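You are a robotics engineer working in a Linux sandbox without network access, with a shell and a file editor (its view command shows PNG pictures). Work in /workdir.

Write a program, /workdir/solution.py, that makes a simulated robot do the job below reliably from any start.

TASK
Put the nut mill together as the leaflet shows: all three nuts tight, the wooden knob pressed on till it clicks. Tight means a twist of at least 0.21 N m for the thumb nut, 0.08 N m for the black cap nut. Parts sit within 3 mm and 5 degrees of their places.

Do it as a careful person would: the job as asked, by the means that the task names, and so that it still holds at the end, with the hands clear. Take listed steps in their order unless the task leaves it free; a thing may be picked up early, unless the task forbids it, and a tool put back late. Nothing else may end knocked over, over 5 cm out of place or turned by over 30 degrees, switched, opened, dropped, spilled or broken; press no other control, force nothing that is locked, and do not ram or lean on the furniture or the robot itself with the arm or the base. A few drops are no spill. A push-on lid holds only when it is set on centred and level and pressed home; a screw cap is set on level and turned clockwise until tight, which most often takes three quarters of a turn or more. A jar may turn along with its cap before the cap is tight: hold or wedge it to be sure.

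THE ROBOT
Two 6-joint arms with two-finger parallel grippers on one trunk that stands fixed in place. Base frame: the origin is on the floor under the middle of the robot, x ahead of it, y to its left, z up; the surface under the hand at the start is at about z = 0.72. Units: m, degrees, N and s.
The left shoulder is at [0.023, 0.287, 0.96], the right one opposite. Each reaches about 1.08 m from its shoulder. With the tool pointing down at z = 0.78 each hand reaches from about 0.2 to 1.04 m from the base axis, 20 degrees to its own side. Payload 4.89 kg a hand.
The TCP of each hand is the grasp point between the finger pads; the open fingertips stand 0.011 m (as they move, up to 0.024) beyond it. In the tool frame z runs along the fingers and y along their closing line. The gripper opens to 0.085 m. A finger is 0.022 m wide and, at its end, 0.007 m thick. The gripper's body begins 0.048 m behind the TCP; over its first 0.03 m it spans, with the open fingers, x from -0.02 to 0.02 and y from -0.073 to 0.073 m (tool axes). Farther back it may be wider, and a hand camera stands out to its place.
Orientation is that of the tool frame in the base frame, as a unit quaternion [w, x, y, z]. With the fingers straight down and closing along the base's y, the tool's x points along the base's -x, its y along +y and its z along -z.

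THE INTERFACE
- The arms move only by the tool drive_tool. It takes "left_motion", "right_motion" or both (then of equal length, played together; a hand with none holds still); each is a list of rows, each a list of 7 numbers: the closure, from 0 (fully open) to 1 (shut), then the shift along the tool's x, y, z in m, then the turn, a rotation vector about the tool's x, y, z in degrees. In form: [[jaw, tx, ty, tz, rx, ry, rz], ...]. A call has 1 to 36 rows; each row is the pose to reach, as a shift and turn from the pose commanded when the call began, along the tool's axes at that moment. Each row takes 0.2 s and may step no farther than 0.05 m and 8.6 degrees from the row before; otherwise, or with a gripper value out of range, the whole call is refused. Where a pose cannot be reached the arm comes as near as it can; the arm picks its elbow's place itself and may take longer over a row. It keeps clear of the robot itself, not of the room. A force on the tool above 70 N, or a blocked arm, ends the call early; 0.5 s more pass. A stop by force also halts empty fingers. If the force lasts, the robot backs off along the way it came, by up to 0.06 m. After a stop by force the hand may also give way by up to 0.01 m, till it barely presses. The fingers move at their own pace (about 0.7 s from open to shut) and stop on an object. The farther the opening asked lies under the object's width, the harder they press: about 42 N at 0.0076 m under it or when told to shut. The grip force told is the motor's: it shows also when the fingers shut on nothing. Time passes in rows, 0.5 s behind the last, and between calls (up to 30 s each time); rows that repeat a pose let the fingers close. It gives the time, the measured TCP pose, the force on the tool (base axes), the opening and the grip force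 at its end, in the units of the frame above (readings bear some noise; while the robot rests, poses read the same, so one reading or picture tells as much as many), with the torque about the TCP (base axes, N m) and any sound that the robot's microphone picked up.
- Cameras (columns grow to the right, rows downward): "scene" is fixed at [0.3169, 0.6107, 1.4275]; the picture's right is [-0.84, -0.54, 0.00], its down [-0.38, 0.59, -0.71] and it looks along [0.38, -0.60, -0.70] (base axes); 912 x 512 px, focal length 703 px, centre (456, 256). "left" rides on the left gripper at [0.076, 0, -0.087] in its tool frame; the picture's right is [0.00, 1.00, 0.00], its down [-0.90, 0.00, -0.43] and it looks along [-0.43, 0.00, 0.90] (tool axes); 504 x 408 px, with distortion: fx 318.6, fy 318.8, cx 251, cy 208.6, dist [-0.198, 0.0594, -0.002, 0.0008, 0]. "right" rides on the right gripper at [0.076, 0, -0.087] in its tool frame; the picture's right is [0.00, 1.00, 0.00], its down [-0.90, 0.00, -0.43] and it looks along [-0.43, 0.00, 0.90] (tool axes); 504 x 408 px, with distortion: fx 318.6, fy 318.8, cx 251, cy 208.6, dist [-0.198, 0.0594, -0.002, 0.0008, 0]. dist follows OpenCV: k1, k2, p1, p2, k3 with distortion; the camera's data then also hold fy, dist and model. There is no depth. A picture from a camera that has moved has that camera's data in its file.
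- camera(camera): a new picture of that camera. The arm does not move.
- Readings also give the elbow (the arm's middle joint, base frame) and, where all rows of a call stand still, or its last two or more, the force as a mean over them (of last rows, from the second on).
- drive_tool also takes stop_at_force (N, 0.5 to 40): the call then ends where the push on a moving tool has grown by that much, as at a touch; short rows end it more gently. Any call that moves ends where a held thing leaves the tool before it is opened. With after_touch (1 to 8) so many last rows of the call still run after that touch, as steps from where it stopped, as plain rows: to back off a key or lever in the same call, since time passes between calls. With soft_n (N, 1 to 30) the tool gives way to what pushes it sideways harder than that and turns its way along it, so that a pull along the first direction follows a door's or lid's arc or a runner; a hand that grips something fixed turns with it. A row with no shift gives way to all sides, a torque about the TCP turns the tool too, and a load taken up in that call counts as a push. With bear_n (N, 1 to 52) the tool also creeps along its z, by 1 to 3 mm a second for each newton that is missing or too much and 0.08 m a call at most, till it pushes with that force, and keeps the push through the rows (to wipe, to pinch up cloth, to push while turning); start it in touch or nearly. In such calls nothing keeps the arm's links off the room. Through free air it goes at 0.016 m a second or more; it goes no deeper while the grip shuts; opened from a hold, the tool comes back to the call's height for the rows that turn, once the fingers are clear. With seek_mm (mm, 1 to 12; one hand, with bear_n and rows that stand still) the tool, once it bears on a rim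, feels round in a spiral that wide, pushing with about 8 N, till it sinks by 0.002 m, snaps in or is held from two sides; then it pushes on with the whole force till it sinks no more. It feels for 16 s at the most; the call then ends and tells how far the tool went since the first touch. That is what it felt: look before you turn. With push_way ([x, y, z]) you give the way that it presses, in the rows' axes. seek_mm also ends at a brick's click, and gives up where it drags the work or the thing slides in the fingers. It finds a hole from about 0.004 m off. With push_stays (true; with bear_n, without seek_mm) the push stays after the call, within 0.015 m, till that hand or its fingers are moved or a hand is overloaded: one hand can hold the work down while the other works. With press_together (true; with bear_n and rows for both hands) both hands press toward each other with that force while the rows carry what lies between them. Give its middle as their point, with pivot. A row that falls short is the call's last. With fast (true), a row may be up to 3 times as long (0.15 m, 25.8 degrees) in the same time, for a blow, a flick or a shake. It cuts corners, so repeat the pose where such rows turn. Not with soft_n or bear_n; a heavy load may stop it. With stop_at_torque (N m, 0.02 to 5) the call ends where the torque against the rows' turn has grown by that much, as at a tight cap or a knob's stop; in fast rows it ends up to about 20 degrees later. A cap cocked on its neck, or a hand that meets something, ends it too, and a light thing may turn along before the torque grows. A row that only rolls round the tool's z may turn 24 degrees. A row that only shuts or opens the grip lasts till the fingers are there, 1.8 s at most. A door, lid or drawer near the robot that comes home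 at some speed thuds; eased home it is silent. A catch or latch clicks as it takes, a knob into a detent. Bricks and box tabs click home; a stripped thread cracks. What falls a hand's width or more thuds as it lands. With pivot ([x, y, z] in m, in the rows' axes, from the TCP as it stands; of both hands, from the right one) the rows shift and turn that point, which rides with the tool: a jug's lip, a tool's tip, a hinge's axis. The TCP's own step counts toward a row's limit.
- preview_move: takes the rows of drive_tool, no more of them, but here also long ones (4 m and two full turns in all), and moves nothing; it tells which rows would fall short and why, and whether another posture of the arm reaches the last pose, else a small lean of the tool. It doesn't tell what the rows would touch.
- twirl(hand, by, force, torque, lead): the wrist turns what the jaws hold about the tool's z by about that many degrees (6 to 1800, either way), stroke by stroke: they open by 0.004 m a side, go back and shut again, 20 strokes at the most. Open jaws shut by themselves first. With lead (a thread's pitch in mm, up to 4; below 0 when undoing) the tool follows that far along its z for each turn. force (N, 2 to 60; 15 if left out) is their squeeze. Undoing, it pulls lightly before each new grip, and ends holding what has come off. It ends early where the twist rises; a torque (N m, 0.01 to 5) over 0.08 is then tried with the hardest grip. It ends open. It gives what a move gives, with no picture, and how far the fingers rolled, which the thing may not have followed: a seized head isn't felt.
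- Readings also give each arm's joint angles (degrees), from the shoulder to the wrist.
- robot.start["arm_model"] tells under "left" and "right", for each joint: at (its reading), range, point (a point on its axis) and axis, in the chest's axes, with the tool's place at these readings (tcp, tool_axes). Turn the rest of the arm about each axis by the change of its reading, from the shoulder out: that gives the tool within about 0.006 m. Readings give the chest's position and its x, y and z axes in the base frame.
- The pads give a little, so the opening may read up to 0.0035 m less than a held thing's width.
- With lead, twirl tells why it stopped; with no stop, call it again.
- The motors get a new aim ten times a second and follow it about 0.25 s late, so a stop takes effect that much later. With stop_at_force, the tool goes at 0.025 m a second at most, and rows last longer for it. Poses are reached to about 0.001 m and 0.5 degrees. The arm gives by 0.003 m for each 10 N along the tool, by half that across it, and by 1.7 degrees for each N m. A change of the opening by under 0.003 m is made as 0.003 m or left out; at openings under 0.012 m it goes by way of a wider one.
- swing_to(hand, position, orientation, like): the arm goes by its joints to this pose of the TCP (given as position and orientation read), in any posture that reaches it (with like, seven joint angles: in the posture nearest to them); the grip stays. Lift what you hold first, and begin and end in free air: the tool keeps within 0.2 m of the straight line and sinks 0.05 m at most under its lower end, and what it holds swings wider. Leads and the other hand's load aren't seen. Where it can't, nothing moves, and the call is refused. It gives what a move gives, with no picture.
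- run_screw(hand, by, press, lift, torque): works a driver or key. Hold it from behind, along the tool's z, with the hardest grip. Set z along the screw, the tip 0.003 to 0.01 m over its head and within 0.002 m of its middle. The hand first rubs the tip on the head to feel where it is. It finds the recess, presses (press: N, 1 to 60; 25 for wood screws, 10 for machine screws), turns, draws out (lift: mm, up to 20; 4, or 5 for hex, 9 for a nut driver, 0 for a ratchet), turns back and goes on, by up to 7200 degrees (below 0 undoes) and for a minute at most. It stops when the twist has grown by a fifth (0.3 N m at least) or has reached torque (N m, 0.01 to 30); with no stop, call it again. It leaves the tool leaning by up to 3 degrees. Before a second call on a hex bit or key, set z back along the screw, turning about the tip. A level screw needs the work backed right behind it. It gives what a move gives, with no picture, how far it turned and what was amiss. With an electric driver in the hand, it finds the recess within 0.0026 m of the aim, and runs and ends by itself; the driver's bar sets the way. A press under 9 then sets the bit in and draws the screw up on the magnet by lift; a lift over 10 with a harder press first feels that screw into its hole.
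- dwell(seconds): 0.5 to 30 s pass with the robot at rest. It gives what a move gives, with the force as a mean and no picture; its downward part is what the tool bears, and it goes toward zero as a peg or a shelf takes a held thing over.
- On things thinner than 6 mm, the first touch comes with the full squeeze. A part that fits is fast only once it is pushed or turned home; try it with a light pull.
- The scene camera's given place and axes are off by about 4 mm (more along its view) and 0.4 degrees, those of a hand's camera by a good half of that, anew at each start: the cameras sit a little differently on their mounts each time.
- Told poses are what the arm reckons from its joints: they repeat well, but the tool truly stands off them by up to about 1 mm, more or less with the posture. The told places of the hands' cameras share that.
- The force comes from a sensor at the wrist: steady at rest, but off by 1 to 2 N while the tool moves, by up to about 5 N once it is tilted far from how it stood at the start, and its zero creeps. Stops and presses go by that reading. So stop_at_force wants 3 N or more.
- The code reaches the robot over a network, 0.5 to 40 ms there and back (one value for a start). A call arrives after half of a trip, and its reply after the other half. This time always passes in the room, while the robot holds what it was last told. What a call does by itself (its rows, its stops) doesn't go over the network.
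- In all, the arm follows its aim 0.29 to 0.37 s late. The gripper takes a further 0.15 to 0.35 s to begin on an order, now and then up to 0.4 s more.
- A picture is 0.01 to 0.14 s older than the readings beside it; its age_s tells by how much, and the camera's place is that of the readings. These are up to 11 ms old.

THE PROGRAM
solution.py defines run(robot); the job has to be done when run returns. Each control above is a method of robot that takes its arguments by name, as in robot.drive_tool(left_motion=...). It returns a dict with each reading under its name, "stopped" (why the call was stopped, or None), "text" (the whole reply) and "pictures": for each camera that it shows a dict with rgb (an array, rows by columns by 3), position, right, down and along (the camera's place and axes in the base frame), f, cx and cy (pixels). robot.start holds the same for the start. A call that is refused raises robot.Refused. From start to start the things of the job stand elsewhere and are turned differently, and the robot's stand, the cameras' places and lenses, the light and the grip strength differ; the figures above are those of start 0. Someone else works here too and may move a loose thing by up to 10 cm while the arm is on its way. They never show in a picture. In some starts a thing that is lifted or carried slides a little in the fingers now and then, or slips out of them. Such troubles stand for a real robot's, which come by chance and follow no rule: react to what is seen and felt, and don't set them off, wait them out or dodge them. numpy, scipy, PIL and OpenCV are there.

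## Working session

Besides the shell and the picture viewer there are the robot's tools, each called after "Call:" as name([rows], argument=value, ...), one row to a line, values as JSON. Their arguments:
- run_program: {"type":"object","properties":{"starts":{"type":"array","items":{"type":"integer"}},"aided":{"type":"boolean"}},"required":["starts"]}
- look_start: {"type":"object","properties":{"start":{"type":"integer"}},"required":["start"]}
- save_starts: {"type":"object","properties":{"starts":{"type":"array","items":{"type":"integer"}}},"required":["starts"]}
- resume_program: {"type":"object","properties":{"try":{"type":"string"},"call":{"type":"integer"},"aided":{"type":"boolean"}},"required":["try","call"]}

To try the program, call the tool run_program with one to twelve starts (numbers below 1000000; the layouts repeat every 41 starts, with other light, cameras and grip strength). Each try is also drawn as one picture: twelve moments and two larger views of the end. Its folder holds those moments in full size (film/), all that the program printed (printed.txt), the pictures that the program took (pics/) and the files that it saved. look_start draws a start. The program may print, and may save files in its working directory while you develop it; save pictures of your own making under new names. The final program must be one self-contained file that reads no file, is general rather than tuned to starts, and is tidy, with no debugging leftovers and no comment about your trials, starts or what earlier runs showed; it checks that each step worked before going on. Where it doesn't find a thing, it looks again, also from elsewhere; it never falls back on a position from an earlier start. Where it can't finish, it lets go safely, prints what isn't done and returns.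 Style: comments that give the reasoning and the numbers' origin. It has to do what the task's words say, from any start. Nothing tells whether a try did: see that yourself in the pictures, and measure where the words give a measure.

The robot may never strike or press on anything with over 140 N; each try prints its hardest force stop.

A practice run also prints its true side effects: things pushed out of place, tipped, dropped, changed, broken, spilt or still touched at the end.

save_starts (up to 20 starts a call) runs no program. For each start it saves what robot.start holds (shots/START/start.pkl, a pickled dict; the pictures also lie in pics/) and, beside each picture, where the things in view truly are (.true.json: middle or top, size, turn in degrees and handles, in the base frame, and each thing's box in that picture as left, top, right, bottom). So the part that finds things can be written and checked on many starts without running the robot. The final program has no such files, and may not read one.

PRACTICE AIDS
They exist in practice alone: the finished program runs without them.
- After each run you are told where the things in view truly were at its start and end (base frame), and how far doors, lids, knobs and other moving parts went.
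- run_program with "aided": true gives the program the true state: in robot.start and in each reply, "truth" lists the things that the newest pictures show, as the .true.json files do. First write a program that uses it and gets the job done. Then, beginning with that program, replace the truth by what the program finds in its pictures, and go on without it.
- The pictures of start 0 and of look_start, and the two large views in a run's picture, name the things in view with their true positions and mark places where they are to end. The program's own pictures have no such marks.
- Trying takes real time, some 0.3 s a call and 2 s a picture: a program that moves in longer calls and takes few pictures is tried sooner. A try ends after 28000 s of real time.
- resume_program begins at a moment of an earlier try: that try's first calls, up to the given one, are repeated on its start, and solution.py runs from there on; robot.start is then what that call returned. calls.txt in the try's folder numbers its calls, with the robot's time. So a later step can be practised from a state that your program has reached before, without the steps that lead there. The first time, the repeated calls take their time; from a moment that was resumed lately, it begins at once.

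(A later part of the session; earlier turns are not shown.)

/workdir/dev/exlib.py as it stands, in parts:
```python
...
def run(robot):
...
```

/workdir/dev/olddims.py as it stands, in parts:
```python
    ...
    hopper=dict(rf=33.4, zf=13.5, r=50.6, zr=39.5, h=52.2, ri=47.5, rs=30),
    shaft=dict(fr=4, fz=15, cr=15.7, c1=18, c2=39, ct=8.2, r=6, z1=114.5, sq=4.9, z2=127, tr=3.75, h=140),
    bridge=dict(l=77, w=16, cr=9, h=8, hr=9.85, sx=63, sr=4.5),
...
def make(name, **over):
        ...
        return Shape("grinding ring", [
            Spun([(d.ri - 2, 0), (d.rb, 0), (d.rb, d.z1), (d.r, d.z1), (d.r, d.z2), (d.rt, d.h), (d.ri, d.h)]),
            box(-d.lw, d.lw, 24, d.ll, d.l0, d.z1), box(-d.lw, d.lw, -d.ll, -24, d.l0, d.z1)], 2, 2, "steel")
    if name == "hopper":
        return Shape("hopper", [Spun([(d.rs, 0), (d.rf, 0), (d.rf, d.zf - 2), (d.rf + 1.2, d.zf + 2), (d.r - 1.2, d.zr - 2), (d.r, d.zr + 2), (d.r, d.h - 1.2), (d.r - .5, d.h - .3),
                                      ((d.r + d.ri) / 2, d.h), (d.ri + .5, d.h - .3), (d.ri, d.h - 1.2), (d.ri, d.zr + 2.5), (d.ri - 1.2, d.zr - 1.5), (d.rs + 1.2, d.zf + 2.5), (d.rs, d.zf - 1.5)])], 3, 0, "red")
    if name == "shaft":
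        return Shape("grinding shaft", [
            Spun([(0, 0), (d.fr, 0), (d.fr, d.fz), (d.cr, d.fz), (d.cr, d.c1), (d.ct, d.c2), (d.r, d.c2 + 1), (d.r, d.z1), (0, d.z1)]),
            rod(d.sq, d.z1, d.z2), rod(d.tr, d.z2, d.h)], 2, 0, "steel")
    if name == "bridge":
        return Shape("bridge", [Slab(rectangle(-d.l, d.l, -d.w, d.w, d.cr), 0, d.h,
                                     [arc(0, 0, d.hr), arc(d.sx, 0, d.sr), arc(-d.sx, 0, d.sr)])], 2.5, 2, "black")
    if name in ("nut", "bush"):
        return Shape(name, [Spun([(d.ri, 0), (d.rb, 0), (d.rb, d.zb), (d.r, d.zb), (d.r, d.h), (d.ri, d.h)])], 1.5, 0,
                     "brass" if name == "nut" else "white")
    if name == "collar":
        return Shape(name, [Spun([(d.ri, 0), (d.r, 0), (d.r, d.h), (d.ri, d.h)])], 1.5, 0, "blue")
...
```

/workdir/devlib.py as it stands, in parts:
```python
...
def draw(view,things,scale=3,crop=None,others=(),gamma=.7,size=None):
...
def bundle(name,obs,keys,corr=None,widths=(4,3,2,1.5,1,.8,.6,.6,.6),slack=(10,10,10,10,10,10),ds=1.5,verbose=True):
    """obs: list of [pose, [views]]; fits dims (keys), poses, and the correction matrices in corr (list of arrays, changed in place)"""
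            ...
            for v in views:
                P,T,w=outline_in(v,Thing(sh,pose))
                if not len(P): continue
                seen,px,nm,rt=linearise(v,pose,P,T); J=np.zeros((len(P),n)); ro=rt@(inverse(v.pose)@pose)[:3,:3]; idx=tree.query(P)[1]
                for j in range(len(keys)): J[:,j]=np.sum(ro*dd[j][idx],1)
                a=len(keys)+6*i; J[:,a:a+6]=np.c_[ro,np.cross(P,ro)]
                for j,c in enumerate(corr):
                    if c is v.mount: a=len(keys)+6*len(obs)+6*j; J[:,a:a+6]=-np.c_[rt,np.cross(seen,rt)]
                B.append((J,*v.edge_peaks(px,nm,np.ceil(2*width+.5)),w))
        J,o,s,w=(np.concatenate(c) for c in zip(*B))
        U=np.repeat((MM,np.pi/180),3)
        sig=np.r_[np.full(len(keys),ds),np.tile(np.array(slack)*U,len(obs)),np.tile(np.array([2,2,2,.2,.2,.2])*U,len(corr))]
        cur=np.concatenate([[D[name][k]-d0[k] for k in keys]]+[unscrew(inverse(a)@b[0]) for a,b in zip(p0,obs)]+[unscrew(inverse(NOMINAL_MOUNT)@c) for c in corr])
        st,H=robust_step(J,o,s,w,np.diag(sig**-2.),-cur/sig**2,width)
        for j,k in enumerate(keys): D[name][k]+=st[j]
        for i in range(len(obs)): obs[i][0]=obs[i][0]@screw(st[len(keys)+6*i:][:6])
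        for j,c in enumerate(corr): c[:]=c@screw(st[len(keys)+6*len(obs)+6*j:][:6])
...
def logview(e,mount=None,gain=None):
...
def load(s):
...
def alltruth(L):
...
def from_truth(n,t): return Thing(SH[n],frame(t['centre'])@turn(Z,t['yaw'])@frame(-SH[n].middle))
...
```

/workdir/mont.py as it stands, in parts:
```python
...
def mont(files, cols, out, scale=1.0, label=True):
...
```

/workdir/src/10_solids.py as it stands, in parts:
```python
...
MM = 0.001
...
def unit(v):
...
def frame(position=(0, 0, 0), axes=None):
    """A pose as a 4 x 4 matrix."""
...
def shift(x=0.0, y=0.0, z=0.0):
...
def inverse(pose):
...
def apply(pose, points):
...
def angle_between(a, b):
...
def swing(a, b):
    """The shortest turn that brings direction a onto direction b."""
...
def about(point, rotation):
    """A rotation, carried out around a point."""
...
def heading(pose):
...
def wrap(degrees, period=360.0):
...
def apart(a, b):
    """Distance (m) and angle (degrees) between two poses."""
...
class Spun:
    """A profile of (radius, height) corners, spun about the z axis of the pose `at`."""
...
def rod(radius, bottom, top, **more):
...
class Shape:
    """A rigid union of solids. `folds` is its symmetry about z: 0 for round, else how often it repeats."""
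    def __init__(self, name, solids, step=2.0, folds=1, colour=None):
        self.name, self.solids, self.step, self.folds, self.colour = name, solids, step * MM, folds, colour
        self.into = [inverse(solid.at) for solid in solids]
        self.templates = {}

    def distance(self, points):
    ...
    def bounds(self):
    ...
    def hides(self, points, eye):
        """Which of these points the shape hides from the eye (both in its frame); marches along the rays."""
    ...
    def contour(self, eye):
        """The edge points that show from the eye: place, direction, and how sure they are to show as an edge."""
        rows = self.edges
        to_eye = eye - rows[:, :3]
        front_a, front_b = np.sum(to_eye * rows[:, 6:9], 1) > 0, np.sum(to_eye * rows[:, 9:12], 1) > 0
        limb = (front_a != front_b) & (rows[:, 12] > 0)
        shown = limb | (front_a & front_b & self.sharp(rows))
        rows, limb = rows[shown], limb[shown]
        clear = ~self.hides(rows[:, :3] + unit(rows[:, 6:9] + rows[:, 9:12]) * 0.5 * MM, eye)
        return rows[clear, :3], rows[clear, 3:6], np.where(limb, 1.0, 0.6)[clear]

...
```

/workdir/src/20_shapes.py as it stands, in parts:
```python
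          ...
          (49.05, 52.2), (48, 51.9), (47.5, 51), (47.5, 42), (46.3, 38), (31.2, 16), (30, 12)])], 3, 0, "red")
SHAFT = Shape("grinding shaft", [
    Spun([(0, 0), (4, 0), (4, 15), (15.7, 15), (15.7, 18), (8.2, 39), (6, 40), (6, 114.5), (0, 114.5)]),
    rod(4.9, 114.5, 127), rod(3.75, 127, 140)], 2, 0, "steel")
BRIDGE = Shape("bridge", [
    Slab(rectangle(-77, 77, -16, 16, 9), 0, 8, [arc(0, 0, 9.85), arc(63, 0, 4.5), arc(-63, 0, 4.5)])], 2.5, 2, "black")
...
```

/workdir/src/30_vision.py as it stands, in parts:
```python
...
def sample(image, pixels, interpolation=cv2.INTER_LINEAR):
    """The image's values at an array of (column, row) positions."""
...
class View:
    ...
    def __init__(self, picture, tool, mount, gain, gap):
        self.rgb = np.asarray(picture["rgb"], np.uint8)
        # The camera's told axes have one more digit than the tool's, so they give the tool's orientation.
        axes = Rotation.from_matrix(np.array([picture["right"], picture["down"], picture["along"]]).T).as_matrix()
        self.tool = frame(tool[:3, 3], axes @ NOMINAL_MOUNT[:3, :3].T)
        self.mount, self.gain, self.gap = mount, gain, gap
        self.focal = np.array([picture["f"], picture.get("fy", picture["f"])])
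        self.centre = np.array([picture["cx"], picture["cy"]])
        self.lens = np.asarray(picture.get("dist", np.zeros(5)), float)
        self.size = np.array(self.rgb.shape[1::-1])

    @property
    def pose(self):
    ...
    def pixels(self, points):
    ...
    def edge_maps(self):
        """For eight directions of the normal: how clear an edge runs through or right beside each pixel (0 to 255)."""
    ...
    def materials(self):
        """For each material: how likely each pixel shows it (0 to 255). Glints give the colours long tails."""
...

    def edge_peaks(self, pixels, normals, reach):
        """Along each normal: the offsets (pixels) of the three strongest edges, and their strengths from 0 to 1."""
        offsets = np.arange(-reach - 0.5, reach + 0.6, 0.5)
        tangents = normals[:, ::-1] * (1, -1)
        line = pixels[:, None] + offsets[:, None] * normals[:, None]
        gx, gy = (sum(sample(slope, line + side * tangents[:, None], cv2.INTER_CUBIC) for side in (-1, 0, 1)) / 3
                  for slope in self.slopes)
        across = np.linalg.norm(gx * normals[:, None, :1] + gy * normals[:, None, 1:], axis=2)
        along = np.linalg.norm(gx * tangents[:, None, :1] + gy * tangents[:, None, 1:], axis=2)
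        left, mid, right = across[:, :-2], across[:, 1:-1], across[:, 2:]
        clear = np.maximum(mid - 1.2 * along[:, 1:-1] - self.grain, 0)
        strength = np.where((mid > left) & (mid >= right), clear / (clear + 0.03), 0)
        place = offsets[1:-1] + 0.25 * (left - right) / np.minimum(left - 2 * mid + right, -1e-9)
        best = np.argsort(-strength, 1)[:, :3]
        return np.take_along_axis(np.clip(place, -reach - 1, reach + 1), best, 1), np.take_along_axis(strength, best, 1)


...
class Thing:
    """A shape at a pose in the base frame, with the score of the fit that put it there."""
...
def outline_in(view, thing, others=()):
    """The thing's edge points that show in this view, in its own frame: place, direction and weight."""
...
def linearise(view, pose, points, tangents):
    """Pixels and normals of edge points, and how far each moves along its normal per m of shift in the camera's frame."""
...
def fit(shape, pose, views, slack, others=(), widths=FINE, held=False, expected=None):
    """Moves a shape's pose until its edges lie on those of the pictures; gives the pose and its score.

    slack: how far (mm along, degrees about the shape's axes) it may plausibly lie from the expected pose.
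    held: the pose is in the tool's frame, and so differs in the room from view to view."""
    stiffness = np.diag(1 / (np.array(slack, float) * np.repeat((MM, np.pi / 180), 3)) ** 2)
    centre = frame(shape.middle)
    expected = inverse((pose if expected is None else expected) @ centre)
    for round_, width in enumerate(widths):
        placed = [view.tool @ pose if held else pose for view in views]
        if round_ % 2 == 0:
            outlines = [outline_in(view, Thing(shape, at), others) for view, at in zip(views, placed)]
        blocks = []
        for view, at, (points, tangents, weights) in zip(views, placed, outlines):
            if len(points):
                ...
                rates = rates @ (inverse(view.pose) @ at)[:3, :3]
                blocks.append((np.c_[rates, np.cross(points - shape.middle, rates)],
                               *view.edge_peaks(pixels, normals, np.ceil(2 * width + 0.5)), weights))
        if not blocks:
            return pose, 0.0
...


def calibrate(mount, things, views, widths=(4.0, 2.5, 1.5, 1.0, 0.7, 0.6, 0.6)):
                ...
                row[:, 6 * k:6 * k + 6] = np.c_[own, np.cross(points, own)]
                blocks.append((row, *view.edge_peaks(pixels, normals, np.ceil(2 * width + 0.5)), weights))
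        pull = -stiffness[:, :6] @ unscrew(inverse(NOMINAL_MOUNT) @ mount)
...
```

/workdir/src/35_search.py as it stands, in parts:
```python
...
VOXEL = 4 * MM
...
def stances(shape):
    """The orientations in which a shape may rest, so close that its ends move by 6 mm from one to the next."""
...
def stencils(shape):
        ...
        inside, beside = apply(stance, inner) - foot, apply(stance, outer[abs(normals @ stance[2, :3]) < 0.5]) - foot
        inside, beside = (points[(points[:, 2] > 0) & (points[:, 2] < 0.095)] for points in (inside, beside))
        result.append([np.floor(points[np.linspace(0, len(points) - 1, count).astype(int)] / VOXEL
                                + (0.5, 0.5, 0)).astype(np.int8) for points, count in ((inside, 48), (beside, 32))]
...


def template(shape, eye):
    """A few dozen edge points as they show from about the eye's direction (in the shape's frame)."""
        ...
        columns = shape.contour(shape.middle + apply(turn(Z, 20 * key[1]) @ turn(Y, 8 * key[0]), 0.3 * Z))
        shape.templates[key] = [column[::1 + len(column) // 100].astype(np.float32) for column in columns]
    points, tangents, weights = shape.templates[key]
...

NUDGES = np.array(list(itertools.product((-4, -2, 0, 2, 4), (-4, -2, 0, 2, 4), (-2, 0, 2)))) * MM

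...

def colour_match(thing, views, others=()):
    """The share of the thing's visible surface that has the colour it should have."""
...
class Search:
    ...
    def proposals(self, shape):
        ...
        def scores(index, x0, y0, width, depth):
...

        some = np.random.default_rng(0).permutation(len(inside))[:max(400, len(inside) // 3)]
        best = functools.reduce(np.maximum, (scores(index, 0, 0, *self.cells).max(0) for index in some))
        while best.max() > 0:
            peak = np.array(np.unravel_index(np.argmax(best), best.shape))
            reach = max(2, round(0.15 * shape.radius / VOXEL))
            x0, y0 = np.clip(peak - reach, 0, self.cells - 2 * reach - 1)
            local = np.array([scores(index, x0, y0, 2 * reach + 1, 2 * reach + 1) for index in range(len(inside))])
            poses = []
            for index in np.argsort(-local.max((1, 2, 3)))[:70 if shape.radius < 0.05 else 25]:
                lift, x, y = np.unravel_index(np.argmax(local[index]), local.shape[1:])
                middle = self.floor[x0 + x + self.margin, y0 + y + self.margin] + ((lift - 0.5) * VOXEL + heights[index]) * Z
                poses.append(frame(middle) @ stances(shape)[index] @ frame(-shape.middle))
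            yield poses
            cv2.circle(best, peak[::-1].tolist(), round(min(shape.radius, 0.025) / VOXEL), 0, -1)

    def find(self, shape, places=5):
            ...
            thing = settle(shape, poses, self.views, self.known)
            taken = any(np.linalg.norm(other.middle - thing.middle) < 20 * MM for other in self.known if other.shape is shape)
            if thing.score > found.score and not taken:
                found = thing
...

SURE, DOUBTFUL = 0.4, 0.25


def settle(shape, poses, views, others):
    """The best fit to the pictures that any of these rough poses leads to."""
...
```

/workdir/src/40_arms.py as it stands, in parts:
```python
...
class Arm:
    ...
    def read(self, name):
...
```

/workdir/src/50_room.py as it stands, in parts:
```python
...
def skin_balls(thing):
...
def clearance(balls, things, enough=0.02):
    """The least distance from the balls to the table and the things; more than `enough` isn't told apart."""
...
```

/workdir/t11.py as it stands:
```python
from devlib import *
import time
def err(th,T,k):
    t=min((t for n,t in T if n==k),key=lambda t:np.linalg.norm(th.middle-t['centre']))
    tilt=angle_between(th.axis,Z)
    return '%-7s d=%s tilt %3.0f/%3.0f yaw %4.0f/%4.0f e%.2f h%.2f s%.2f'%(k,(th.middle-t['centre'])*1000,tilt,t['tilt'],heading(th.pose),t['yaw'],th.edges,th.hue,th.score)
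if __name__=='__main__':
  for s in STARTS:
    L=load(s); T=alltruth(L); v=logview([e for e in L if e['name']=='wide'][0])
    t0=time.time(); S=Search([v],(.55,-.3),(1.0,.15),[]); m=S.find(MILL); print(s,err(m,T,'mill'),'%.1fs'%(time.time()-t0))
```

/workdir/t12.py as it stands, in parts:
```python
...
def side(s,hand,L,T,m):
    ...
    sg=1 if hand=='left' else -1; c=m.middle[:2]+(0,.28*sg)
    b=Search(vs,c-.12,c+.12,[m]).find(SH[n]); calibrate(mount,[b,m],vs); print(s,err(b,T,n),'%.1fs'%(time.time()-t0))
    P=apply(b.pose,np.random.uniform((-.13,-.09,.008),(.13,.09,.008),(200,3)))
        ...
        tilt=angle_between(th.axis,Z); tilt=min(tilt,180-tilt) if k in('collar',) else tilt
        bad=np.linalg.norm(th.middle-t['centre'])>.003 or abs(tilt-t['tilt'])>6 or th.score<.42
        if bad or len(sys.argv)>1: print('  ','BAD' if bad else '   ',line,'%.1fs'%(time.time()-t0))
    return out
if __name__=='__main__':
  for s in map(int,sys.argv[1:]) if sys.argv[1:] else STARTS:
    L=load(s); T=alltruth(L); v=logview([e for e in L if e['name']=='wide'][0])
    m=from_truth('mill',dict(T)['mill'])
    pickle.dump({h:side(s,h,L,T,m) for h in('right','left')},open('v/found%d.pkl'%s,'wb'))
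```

View /workdir/v/a.png

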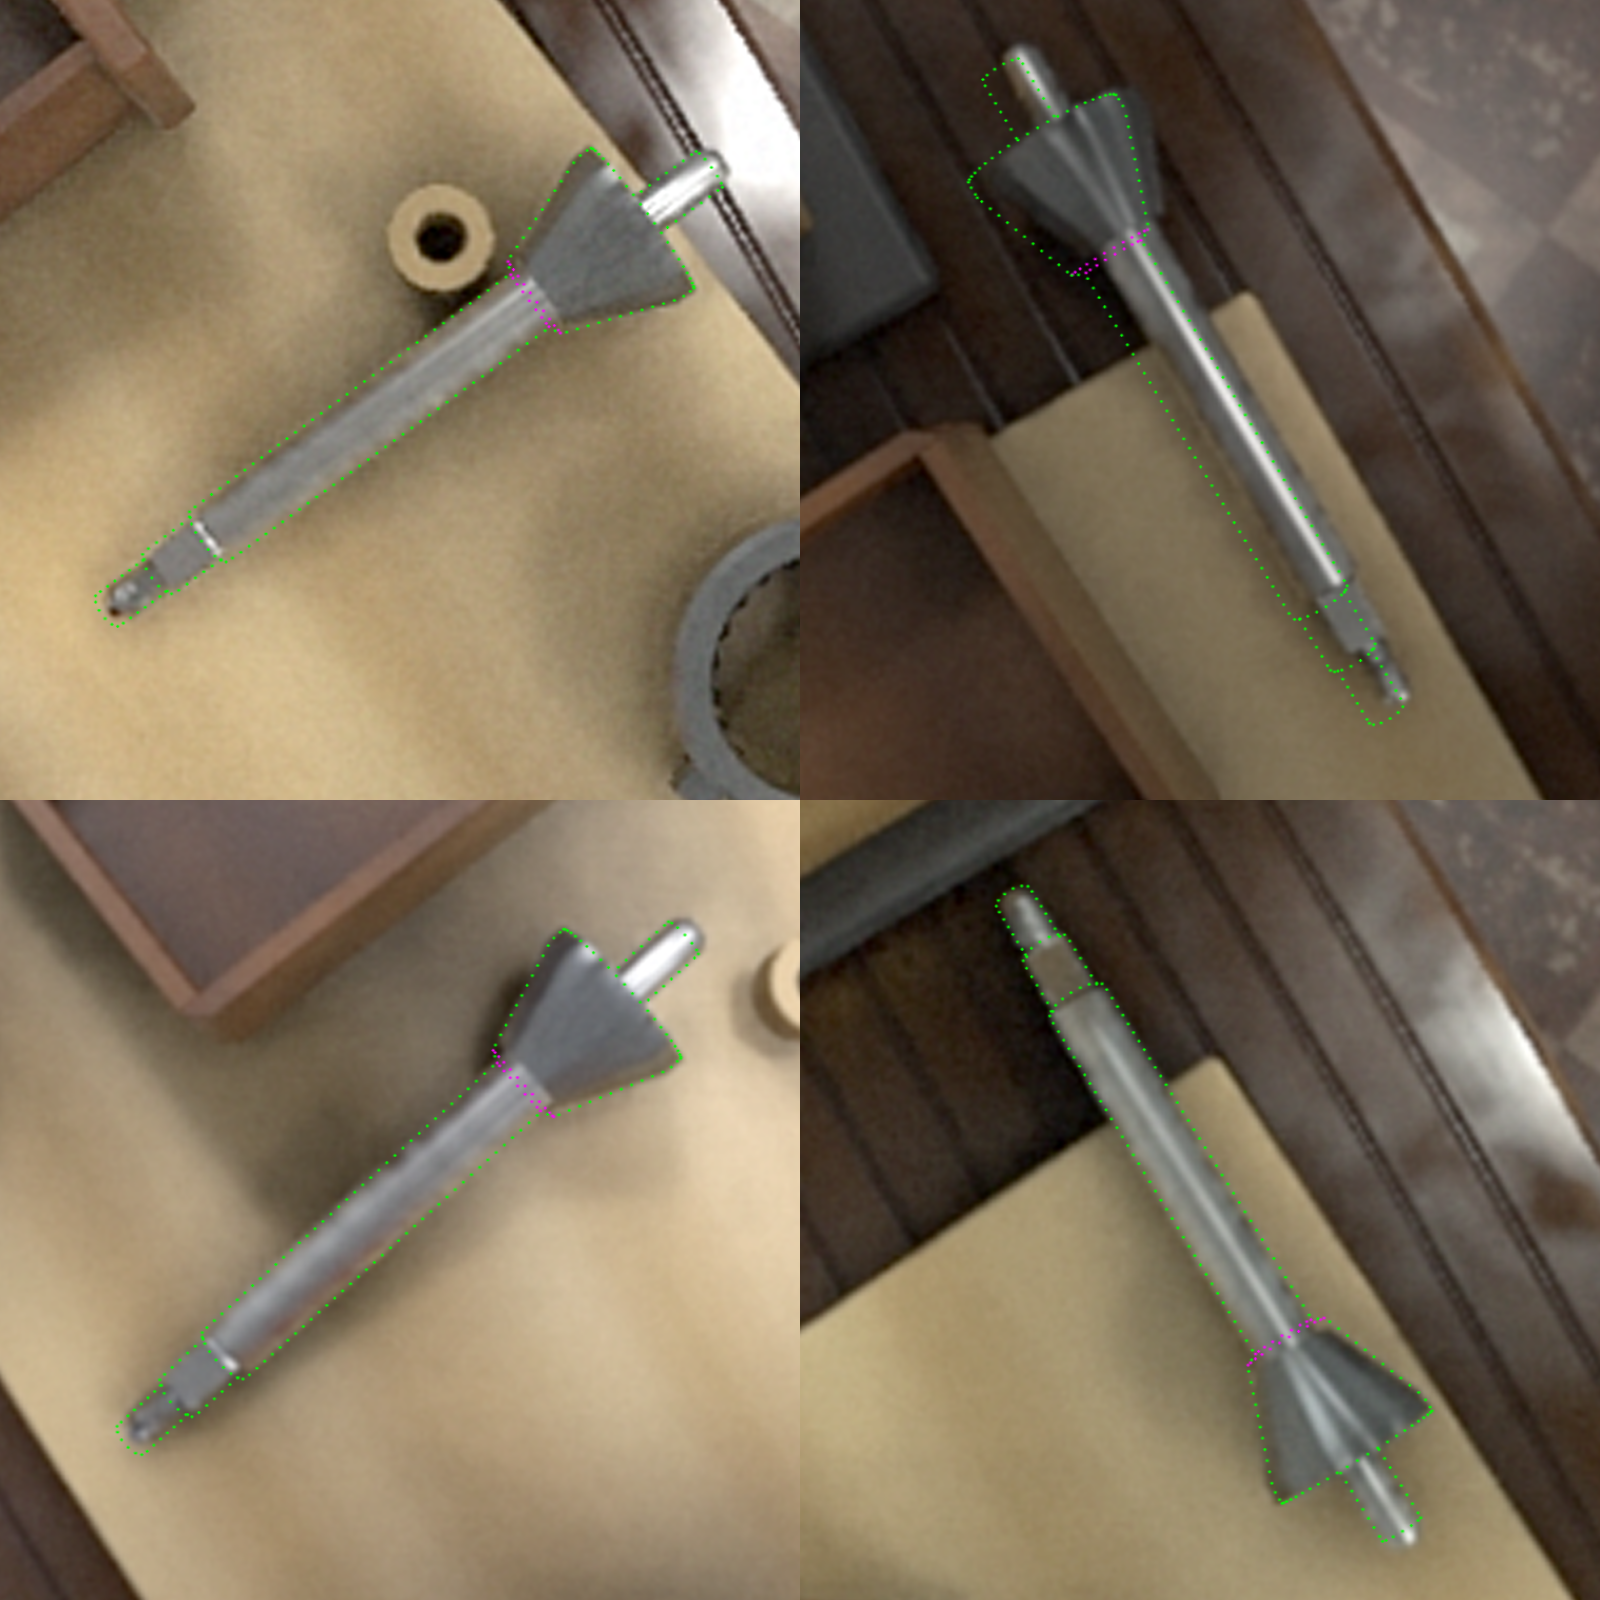

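```bash
cd /workdir && python - <<'E'
s=open('src/10_solids.py').read()
s=s.replace('''        """The edge points that show from the eye: place, direction, and how sure they are to show as an edge."""''','''        """The edge points that show from the eye: place, direction (clockwise round the outline), and how
        sure they are to show as an edge."""''')
s=s.replace('''        clear = ~self.hides(rows[:, :3] + unit(rows[:, 6:9] + rows[:, 9:12]) * 0.5 * MM, eye)
        return rows[clear, :3], rows[clear, 3:6], np.where(limb, 1.0, 0.6)[clear]''','''        outward = unit(rows[:, 6:9] + rows[:, 9:12])
        clear = ~self.hides(rows[:, :3] + outward * 0.5 * MM, eye)
        way = np.where(np.sum(np.cross(eye - rows[:, :3], rows[:, 3:6]) * outward, 1, keepdims=True) > 0, 1, -1)
        return rows[clear, :3], (way * rows[:, 3:6])[clear], np.where(limb, 1.0, 0.6)[clear]''')
s=s.replace('''        self.templates = {}
''','''        self.colours = {solid.colour or colour for solid in solids}
        self.templates = {}
''')
open('src/10_solids.py','w').write(s)
s=open('src/30_vision.py').read()
s=s.replace('''    def edge_peaks(self, pixels, normals, reach):
        """Along each normal: the offsets''','''    def rim_match(self, shape, inner, outer):
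        """From 0.3 to 1: how well the colours at these pixels suit the inside and the outside of the shape's outline.
        It tells the outline from glints within it and from shadows beside it."""
        own = functools.reduce(cv2.add, (self.materials[colour] for colour in shape.colours))
        inside, outside = sample(own, inner) / 255, sample(own, outer) / 255
        return 0.3 + 0.35 * np.sqrt(inside) + 0.35 * np.sqrt(np.maximum(inside - outside, 0))

    def edge_peaks(self, shape, pixels, normals, reach):
        """Along each normal: the offsets''')
s=s.replace('''        place = offsets[1:-1]''','''        strength *= self.rim_match(shape, line[:, 1:-1] - 2 * normals[:, None], line[:, 1:-1] + 2 * normals[:, None])
        place = offsets[1:-1]''')
s=s.replace("*view.edge_peaks(pixels, normals, np.ceil(2 * width + 0.5)), weights))\n        if not blocks","*view.edge_peaks(shape, pixels, normals, np.ceil(2 * width + 0.5)), weights))\n        if not blocks")
s=s.replace("blocks.append((row, *view.edge_peaks(pixels,","blocks.append((row, *view.edge_peaks(thing.shape, pixels,")
open('src/30_vision.py','w').write(s)
s=open('devlib.py').read()
s=s.replace("v.edge_peaks(px,","v.edge_peaks(sh,px,")
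s+='''
_o=open('/workdir/dev/olddims.py').read(); exec(_o[:_o.index('TABLE_Z =')])
'''
open('devlib.py','w').write(s)
s=open('dev/olddims.py').read()
s=s.replace("shaft=dict(fr=4, fz=15, cr=15.7, c1=18, c2=39, ct=8.2, r=6, z1=114.5, sq=4.9, z2=127, tr=3.75, h=140)","shaft=dict(fr=4, fz=18, cr=15.7, c1=20, c2=41, ct=8.2, r=6, z1=117, sq=4.9, z2=129, tr=3.75, h=140, rf=2.5, rt=2)")
s=s.replace("Spun([(0, 0), (d.fr, 0), (d.fr, d.fz), (d.cr, d.fz), (d.cr, d.c1), (d.ct, d.c2), (d.r, d.c2 + 1),","Spun([(0, 0), (d.fr - d.rf, 0), (d.fr - d.rf * .3, d.rf * .3), (d.fr, d.rf), (d.fr, d.fz), (d.cr, d.fz), (d.cr, d.c1), (d.ct, d.c2), (d.r, d.c2 + .01),")
s=s.replace("rod(d.tr, d.z2, d.h)], 2, 0","Spun([(0, d.z2), (d.tr, d.z2), (d.tr, d.h - d.rt), (d.tr - d.rt * .3, d.h - d.rt * .3), (d.tr - d.rt, d.h), (0, d.h)])], 2, 0")
open('dev/olddims.py','w').write(s)
E
cat > t14.py <<'E'
from devlib import *
obs=[]; TT=[]
for s in (49,54,52,51,43,53,42,47,50,41):
    L=load(s); F=pickle.load(open('v/found%d.pkl'%s,'rb'))['left']; t=dict(alltruth(L))['shaft']
    vs=[logview(e,F['mount'],F['gain']) for e in L if e['name']=='grinding shaft' or e['name']=='survey' and e['hand']=='left']
    p,sc=fit(make('shaft'),F['shaft']@shift(z=-.003),vs,(2,2,2,2,2,2)); print(s,sc); obs.append([p,vs[:2]+vs[-2:]]); TT.append(t)
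    if s==49:
        v=vs[-1]; P,T,w=outline_in(v,Thing(SHAFT,p)); _,px,n,_=linearise(v,p,P,T); print('outward?',np.mean(np.sum(n*(px-v.pixels(apply(p,P*(0,0,1)))),1)>0))
sh=bundle('shaft',obs,'fr fz cr c1 c2 ct r z1 sq z2 tr rf rt'.split(),widths=(2,1.5,1,.8,.6,.6,.6),slack=(3,3,3,3,3,3))
for o,t in zip(obs,TT): print((Thing(sh,o[0]).middle-t['centre'])*1000,o[0][:3,2])
mont([draw(o[1][-1],[Thing(sh,o[0])],4,crop=200,size=700) for o in obs[:2]],2,'v/a.png')
E
python t14.py
```

```text
49 0.4114956833226485
outward? 0.9041095890410958
54 0.34369057712513007
52 0.4079534072427576
51 0.3241140170589303
43 0.40741940100642726
53 0.4527097527517874
42 0.2511237761183438
47 0.2667760052143269
50 0.31208868786255084
41 0.3403365833005483
shaft fr=2.01(0.04) fz=18.07(0.11) cr=15.85(0.04) c1=22.19(0.17) c2=39.96(0.11) ct=7.45(0.06) r=5.45(0.02) z1=115.83(0.13) sq=4.42(0.04) z2=126.65(0.14) tr=3.72(0.05) rf=3.57(0.23) rt=2.70(0.25) med|r|=0.52
[ 0.51 -0.31  1.49] [ 0.99  0.11 -0.09]
[-0.2  -0.36  0.63] [ 0.97  0.21 -0.09]
[-0.24 -0.23  1.22] [ 0.03 -0.99 -0.13]
[0.48 0.14 0.52] [ 0.99  0.11 -0.09]
[-0.26 -0.43 -0.22] [ 0.97  0.19 -0.14]
[-0.7  -0.38  1.22] [ 0.11 -0.99 -0.1 ]
[ 1.45 -0.31  1.64] [ 0.52 -0.86  0.01]
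[0.15 0.91 0.67] [ 0.94 -0.33 -0.  ]
[-0.23 -1.39 -0.01] [-0.97 -0.12 -0.19]
[-0.9  -0.72  0.77] [ 0.98  0.2  -0.03]
```

View /workdir/v/a.png

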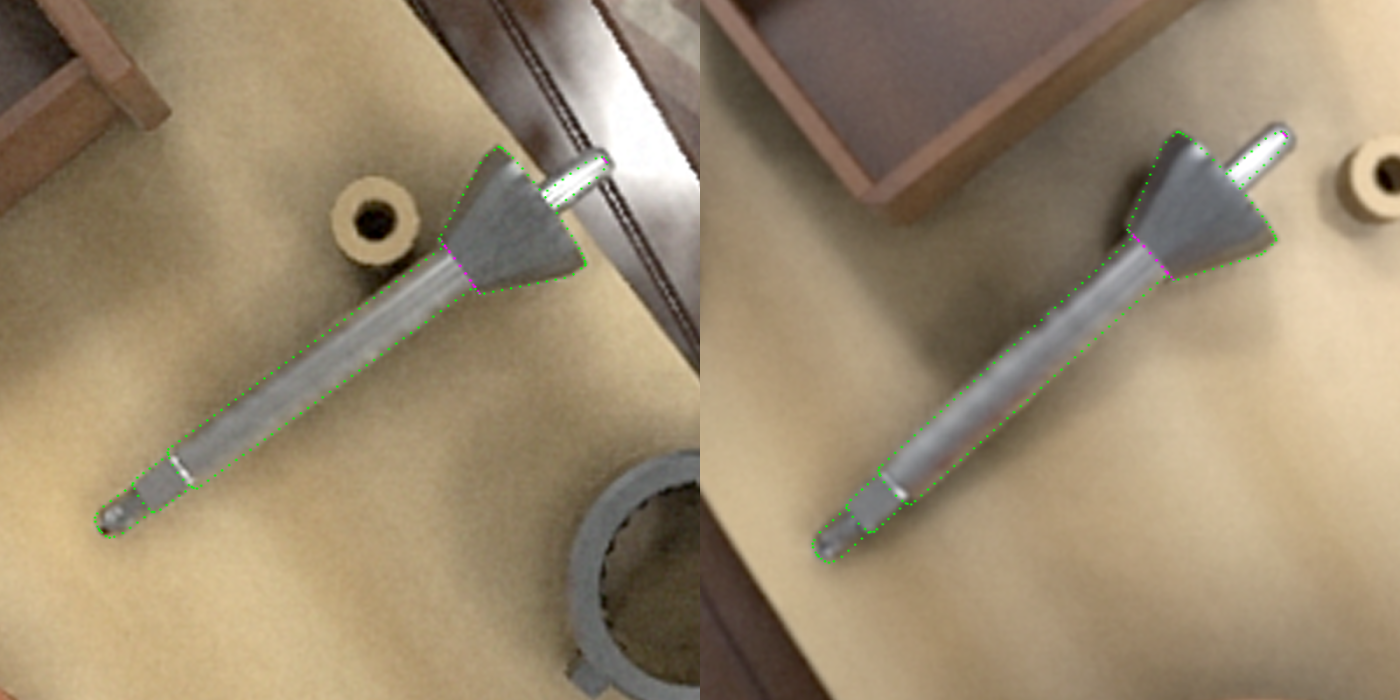

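```bash
cd /workdir && python - <<'E'
s=open('src/20_shapes.py').read()
a=s.index('SHAFT = '); b=s.index('BRIDGE = ')
s=s[:a]+'''SHAFT = Shape("grinding shaft", [
    Spun([(0, 0), (1.5, 0), (3.2, 1), (4, 3), (4, 18), (15.8, 18), (15.8, 21.5), (7.7, 40), (5.8, 40), (5.8, 116),
          (4.6, 116), (4.6, 127), (3.75, 127), (3.75, 137.3), (3, 139.2), (1.2, 140), (0, 140)])], 2, 0, "steel")
'''+s[b:]
open('src/20_shapes.py','w').write(s)

s=open('src/30_vision.py').read()
s=s.replace('''        own = functools.reduce(cv2.add, (self.materials[colour] for colour in shape.colours))
        inside, outside = sample(own, inner) / 255, sample(own, outer) / 255
''','''        if shape not in self.likeness:
            self.likeness[shape] = functools.reduce(cv2.add, (self.materials[colour] for colour in shape.colours))
        inside, outside = sample(self.likeness[shape], np.array([inner, outer])) / 255
''').replace('''        self.size = np.array(self.rgb.shape[1::-1])
''','''        self.size = np.array(self.rgb.shape[1::-1])
        self.likeness = {}
''')
open('src/30_vision.py','w').write(s)

s=open('src/35_search.py').read()
a=s.index('NUDGES = '); b=s.index('def colour_match')
s=s[:a]+'''NUDGES = np.array(list(itertools.product(*[(-3.6, -1.8, 0, 1.8, 3.6)] * 3))) * MM


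def best_nudge(shape, pose, views):
    """The pose, shifted by the few mm that lay most of its outline on edges, and how much of it that is."""
    total = np.zeros(len(NUDGES))
    for view in views:
        points, tangents, weights = template(shape, apply(inverse(pose), view.pose[:3, 3]))
        pixels, ahead = view.pixels(apply(pose, np.array([points, points + MM * tangents])))
        normals = unit(ahead - pixels)[:, ::-1] * (1, -1)
        bins = np.round(np.arctan2(normals[:, 1], normals[:, 0]) * 8 / np.pi).astype(int) % 8
        moves = view.pixels(apply(pose, shape.middle) + NUDGES)
        spots = pixels + (moves - moves[len(NUDGES) // 2])[:, None]
        column, row = np.clip(np.round(spots).astype(int), 0, view.size - 1).transpose(2, 0, 1)
        support = view.edge_maps[bins, row, column] * view.rim_match(shape, spots - 2 * normals, spots + 2 * normals)
        weights = weights * sample(view.unblocked, pixels)
        total += support @ weights / (weights.sum() + 15)
    return frame(NUDGES[np.argmax(total)]) @ pose, total.max()


'''+s[b:]
s=s.replace("column[::1 + len(column) // 100]","column[::1 + len(column) // 80]")
s=s.replace('''            poses = []
            for index in np.argsort(-local.max((1, 2, 3)))[:70 if shape.radius < 0.05 else 25]:
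                lift, x, y = np.unravel_index(np.argmax(local[index]), local.shape[1:])
                middle = self.floor[x0 + x + self.margin, y0 + y + self.margin] + ((lift - 0.5) * VOXEL + heights[index]) * Z
                poses.append(frame(middle) @ stances(shape)[index] @ frame(-shape.middle))
            yield poses
''','''            order = np.argsort(-local.max((1, 2, 3)))[:200 if shape.radius < 0.025 else 60]
            lift, x, y = np.unravel_index(local[order].reshape(len(order), -1).argmax(1), local.shape[1:])
            middles = self.floor[x0 + x + self.margin, y0 + y + self.margin] + np.outer((lift - 0.5) * VOXEL + heights[order], Z)
            if shape.radius < 0.025:  # the colours tell where a small part is, but not which way up
                middles[:] = middles[:20].mean(0)
            yield [frame(middle) @ stance @ frame(-shape.middle) for middle, stance in zip(middles, stances(shape)[order])]
''')
s=s.replace('''        some = np.random.default_rng(0).permutation(len(inside))[:max(400, len(inside) // 3)]
        best = functools.reduce(np.maximum, (scores(index, 0, 0, *self.cells).max(0) for index in some))
''','''        some = range(0, len(inside), 1 + len(inside) // 500)
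        best = functools.reduce(np.maximum, (scores(index, 0, 0, *self.cells).max(0) for index in some))
''')
s=s.replace("reach = max(2, round(0.15 * shape.radius / VOXEL))","reach = max(2, round(0.3 * shape.radius / VOXEL))")
s=s.replace('''        inside, beside = (points[(points[:, 2] > 0) & (points[:, 2] < 0.095)] for points in (inside, beside))
''','''        inside, beside = (points[points[:, 2] > 0] for points in (inside, beside))
''')
a=s.index('def settle')
s=s[:a]+'''def settle(shape, poses, views, known):
    """The best fit to the pictures that any of these rough poses leads to."""
    tall = [thing for thing in known if thing.shape.bounds[1][2] > 0.03]
    starts = []
    for pose, _ in sorted((best_nudge(shape, pose, views) for pose in poses), key=lambda pair: -pair[1]):
        turns = [apart(pose, start)[1] if shape.folds else angle_between(pose[:3, 2], start[:3, 2]) for start in starts]
        if len(starts) < 4 and min(turns, default=180) > np.degrees(9 * MM / shape.radius):
            starts.append(pose)
    fits = [fit(shape, start, views, (5, 5, 5, 15, 15, 15), tall, (3.0, 2.0, 1.3, 0.9, 0.6, 0.6)) for start in starts]
    pose, edges = max(fits, key=lambda pair: pair[1])
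    # Most things stand flat. Where that fits the pictures about as well, it is the better guess.
    up = np.sign(pose[2, 2]) * Z
    if angle_between(pose[:3, 2], up) < 15:
        level = about(apply(pose, shape.middle), swing(pose[:3, 2], up)) @ pose
        level, flat = fit(shape, level, views, (3, 3, 3, 0.01, 0.01, 5), tall, (1.5, 0.9, 0.6))
        if flat > 0.94 * edges:
            pose, edges = level, max(flat, edges)
    thing = Thing(shape, pose)
    thing.edges, thing.hue = edges, colour_match(thing, views, tall)
    thing.score = edges * min(1.0, 0.3 + 1.5 * thing.hue)
    return thing
'''
s=s.replace("SURE, DOUBTFUL = 0.4, 0.25","SURE, DOUBTFUL = 0.33, 0.2")
open('src/35_search.py','w').write(s)
s=open('t12.py').read()
s=s.replace("th.score<.42","th.score<.3").replace("print(s,err(b,T,n),'%.1fs'%(time.time()-t0))","(b.score<.25 or abs(wrap(heading(b.pose)+90))>30) and print(s,err(b,T,n))").replace("print('  ','BAD'","print(s,'BAD'")
a=s.index("if __name__")
s=s[:a]+'''if __name__=='__main__':
  for s in STARTS[int(sys.argv.pop()[1:])::2] if sys.argv[1][0]=='h' else map(int,sys.argv[1:]):
    L=load(s); T=alltruth(L); m=from_truth('mill',dict(T)['mill'])
    pickle.dump({h:side(s,h,L,T,m) for h in('right','left')},open('v/found%d.pkl'%s,'wb'))
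'''
open('t12.py','w').write(s)
E
cat > par.sh <<'E'
#!/bin/bash
export OMP_NUM_THREADS=1 OPENBLAS_NUM_THREADS=1; python $1 h0 > v/o1.txt 2>&1 & python $1 h1 > v/o2.txt 2>&1; wait; sort -s -n -k1,1 v/o1.txt v/o2.txt | cut -c1-${2:-130}
E
chmod +x par.sh; time ./par.sh t12.py
```

```text
42 BAD nut     d=[0.45 0.49 0.01] tilt   7/  0 yaw  141/ -77 e0.43 h0.58 s0.43 2.1s
42 BAD cap     d=[168.86 263.22 -14.06] tilt 133/  0 yaw   84/-107 e0.35 h0.70 s0.35 11.9s
44 BAD bush    d=[-0.68  3.05  0.68] tilt  74/ 90 yaw   88/   7 e0.45 h0.64 s0.45 1.9s
45 rboard  d=[ 0.07 -0.14 -0.4 ] tilt   0/  0 yaw  -88/ -87 e0.22 h0.63 s0.22
45 BAD shaft   d=[-0.06  0.41  1.12] tilt  90/ 91 yaw -133/-133 e0.28 h0.88 s0.28 3.3s
46 BAD shaft   d=[  40.72 -202.95  -69.26] tilt  92/  0 yaw -171/ -87 e0.26 h0.77 s0.26 3.1s
49 BAD crank   d=[0.45 0.37 1.94] tilt   7/  0 yaw  -90/ -90 e0.51 h0.99 s0.51 3.9s
49 BAD cap     d=[-13.76 362.66 -11.35] tilt 129/ 20 yaw   84/-115 e0.34 h0.64 s0.34 11.4s
51 BAD bush    d=[ 2.67  1.2  -0.85] tilt  79/ 90 yaw  -50/  96 e0.42 h0.74 s0.42 2.0s
55 BAD nut     d=[ 1.03  0.11 -1.26] tilt  52/ 46 yaw  -77/ -28 e0.37 h0.88 s0.37 2.1s
63 BAD bush    d=[-0.94 -1.06 -4.31] tilt  16/180 yaw   70/ -28 e0.61 h0.82 s0.61 2.2s
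real	6m58.682s
user	13m33.706s
sys	0m13.258s
```

```bash
cd /workdir && python - <<'E'
s=open('src/35_search.py').read()
s=s.replace('''    fits = [fit(shape, start, views, (5, 5, 5, 15, 15, 15), tall, (3.0, 2.0, 1.3, 0.9, 0.6, 0.6)) for start in starts]
    pose, edges = max(fits, key=lambda pair: pair[1])
''','''    fits = [fit(shape, start, views, (5, 5, 5, 15, 15, 15), tall, (3.0, 2.0, 1.3, 0.9, 0.6, 0.6)) for start in starts]
    pose, edges = max(fits, key=lambda pair: pair[1] * rests(Thing(shape, pair[0]), known))
''')
s=s.replace('''    thing.score = edges * min(1.0, 0.3 + 1.5 * thing.hue)''','''    thing.score = edges * rests(thing, known) * min(1.0, 0.3 + 1.5 * thing.hue)''')
s=s.replace('''def settle(''','''def rests(thing, known):
    """1 if the thing touches the table or another thing, toward 0 the more it would float or sink into them."""
    if thing.shape is MILL:
        return 1.0
    gap = clearance(skin_balls(thing), known)
    return 1 / (1 + (max(0.0, abs(gap) - 2 * MM) / (2.5 * MM)) ** 2)


def settle(''')
s=s.replace('''            taken = any(np.linalg.norm(other.middle - thing.middle) < 20 * MM for other in self.known if other.shape is shape)
            if thing.score > found.score and not taken:''','''            taken = any(np.linalg.norm(other.middle - thing.middle) < 20 * MM for other in self.known if other.shape is shape)
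            if thing.score > found.score and not taken:''')
open('src/35_search.py','w').write(s)
E
python t13.py bush 44 51 63 48 | head -0; cat > t15.py <<'E'
from devlib import *
import cProfile,pstats,t12
L=load(42); T=alltruth(L); m=from_truth('mill',dict(T)['mill'])
sys.argv=['a','b']
cProfile.run("[t12.side(42,h,L,T,t12.from_truth('mill',dict(T)['mill'])) for h in ('right','left')]",'v/prof')
pstats.Stats('v/prof').sort_stats('cumtime').print_stats(28)
E
OMP_NUM_THREADS=1 python t15.py | cut -c1-120
```

```text
42 rboard  d=[-0.27 -0.42 -0.66] tilt   0/  0 yaw  -93/ -93 e0.37 h0.68 s0.11
42     bridge  d=[ 0.22 -0.27 -0.51] tilt   0/  0 yaw   87/ -93 e0.59 h0.67 s0.59 4.1s
42     crank   d=[-0.22  0.44  0.83] tilt   0/  0 yaw   92/  92 e0.54 h0.99 s0.54 5.4s
42     bush    d=[-0.4   0.84 -0.19] tilt   0/  0 yaw    5/  22 e0.67 h0.71 s0.67 1.9s
42     collar  d=[-0.14  0.14  0.39] tilt  33/ 33 yaw   90/-120 e0.60 h0.93 s0.60 1.1s
42     nut     d=[ 0.09  0.53 -0.15] tilt   0/  0 yaw    4/ 149 e0.63 h0.90 s0.63 2.2s
42 BAD nut     d=[0.44 0.48 0.02] tilt   7/  0 yaw  143/ -77 e0.43 h0.58 s0.43 1.9s
42     cap     d=[-0.6   0.28  0.97] tilt   0/  0 yaw   -1/-107 e0.49 h0.50 s0.49 8.0s
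42     knob    d=[ 0.36  0.61 -0.62] tilt  83/ 85 yaw   -1/-109 e0.56 h0.87 s0.56 2.7s
42     hopper  d=[-0.02 -0.32  0.73] tilt   0/  0 yaw  -50/ -42 e0.44 h0.89 s0.44 4.4s
42     drawer  d=[-0.23  0.11  0.02] tilt   0/  0 yaw  -85/ -85 e0.42 h0.63 s0.42 4.2s
42     ring    d=[ 0.43 -0.47  0.37] tilt   0/  0 yaw   11/-170 e0.44 h0.80 s0.44 3.8s
42     shaft   d=[ 0.05 -0.27  0.21] tilt  92/ 91 yaw -164/  29 e0.31 h0.94 s0.31 2.8s
Mon Dec 28 13:43:13 2026    v/prof

         11981776 function calls (11979668 primitive calls) in 73.015 seconds

   Ordered by: cumulative time
   List reduced from 400 to 28 due to restriction <28>

   ncalls  tottime  percall  cumtime  percall filename:lineno(function)
        1    0.000    0.000   73.110   73.110 {built-in method builtins.exec}
        1    0.000    0.000   73.110   73.110 <string>:1(<module>)
        2    0.002    0.001   73.109   36.555 /workdir/t12.py:2(side)
       14    0.002    0.000   65.596    4.685 <string>:836(find)
       20    0.017    0.001   53.153    2.658 <string>:860(settle)
       95    0.226    0.002   29.998    0.316 <string>:629(fit)
     4887    2.140    0.000   24.477    0.005 <string>:306(hides)
     2409    0.711    0.000   22.099    0.009 <string>:322(contour)
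    39959    0.488    0.000   21.451    0.001 <string>:255(distance)
18726/16863    0.036    0.000   21.315    0.001 {built-in method builtins.sorted}
     1630    0.012    0.000   21.283    0.013 <string>:864(<genexpr>)
     1610    4.465    0.003   21.272    0.013 <string>:741(best_nudge)
     1788    0.117    0.000   20.700    0.012 <string>:594(outline_in)
   145907    4.909    0.000   15.369    0.000 <string>:124(distance)
       34    0.052    0.002   12.441    0.366 <string>:801(proposals)
     3270    2.418    0.001   12.092    0.004 <string>:547(edge_peaks)
    90302    2.164    0.000   12.054    0.000 <string>:201(distance)
    44262    0.707    0.000    9.102    0.000 <string>:445(sample)
    48948    8.265    0.000    8.265    0.000 {remap}
     6564    0.304    0.000    7.050    0.001 {built-in method builtins.sum}
    26160    1.134    0.000    6.746    0.000 <string>:552(<genexpr>)
        2    0.017    0.008    6.546    3.273 <string>:658(calibrate)
     9660    0.452    0.000    6.015    0.001 <string>:725(template)
    55592    0.531    0.000    5.948    0.000 <string>:161(distance)
       71    0.436    0.006    5.463    0.077 <string>:789(layer)
    12930    1.492    0.000    4.587    0.000 <string>:539(rim_match)
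     8385    4.379    0.001    4.486    0.001 <string>:814(scores)

Exception ignored on flushing sys.stdout:
BrokenPipeError: [Errno 32] Broken pipe
```

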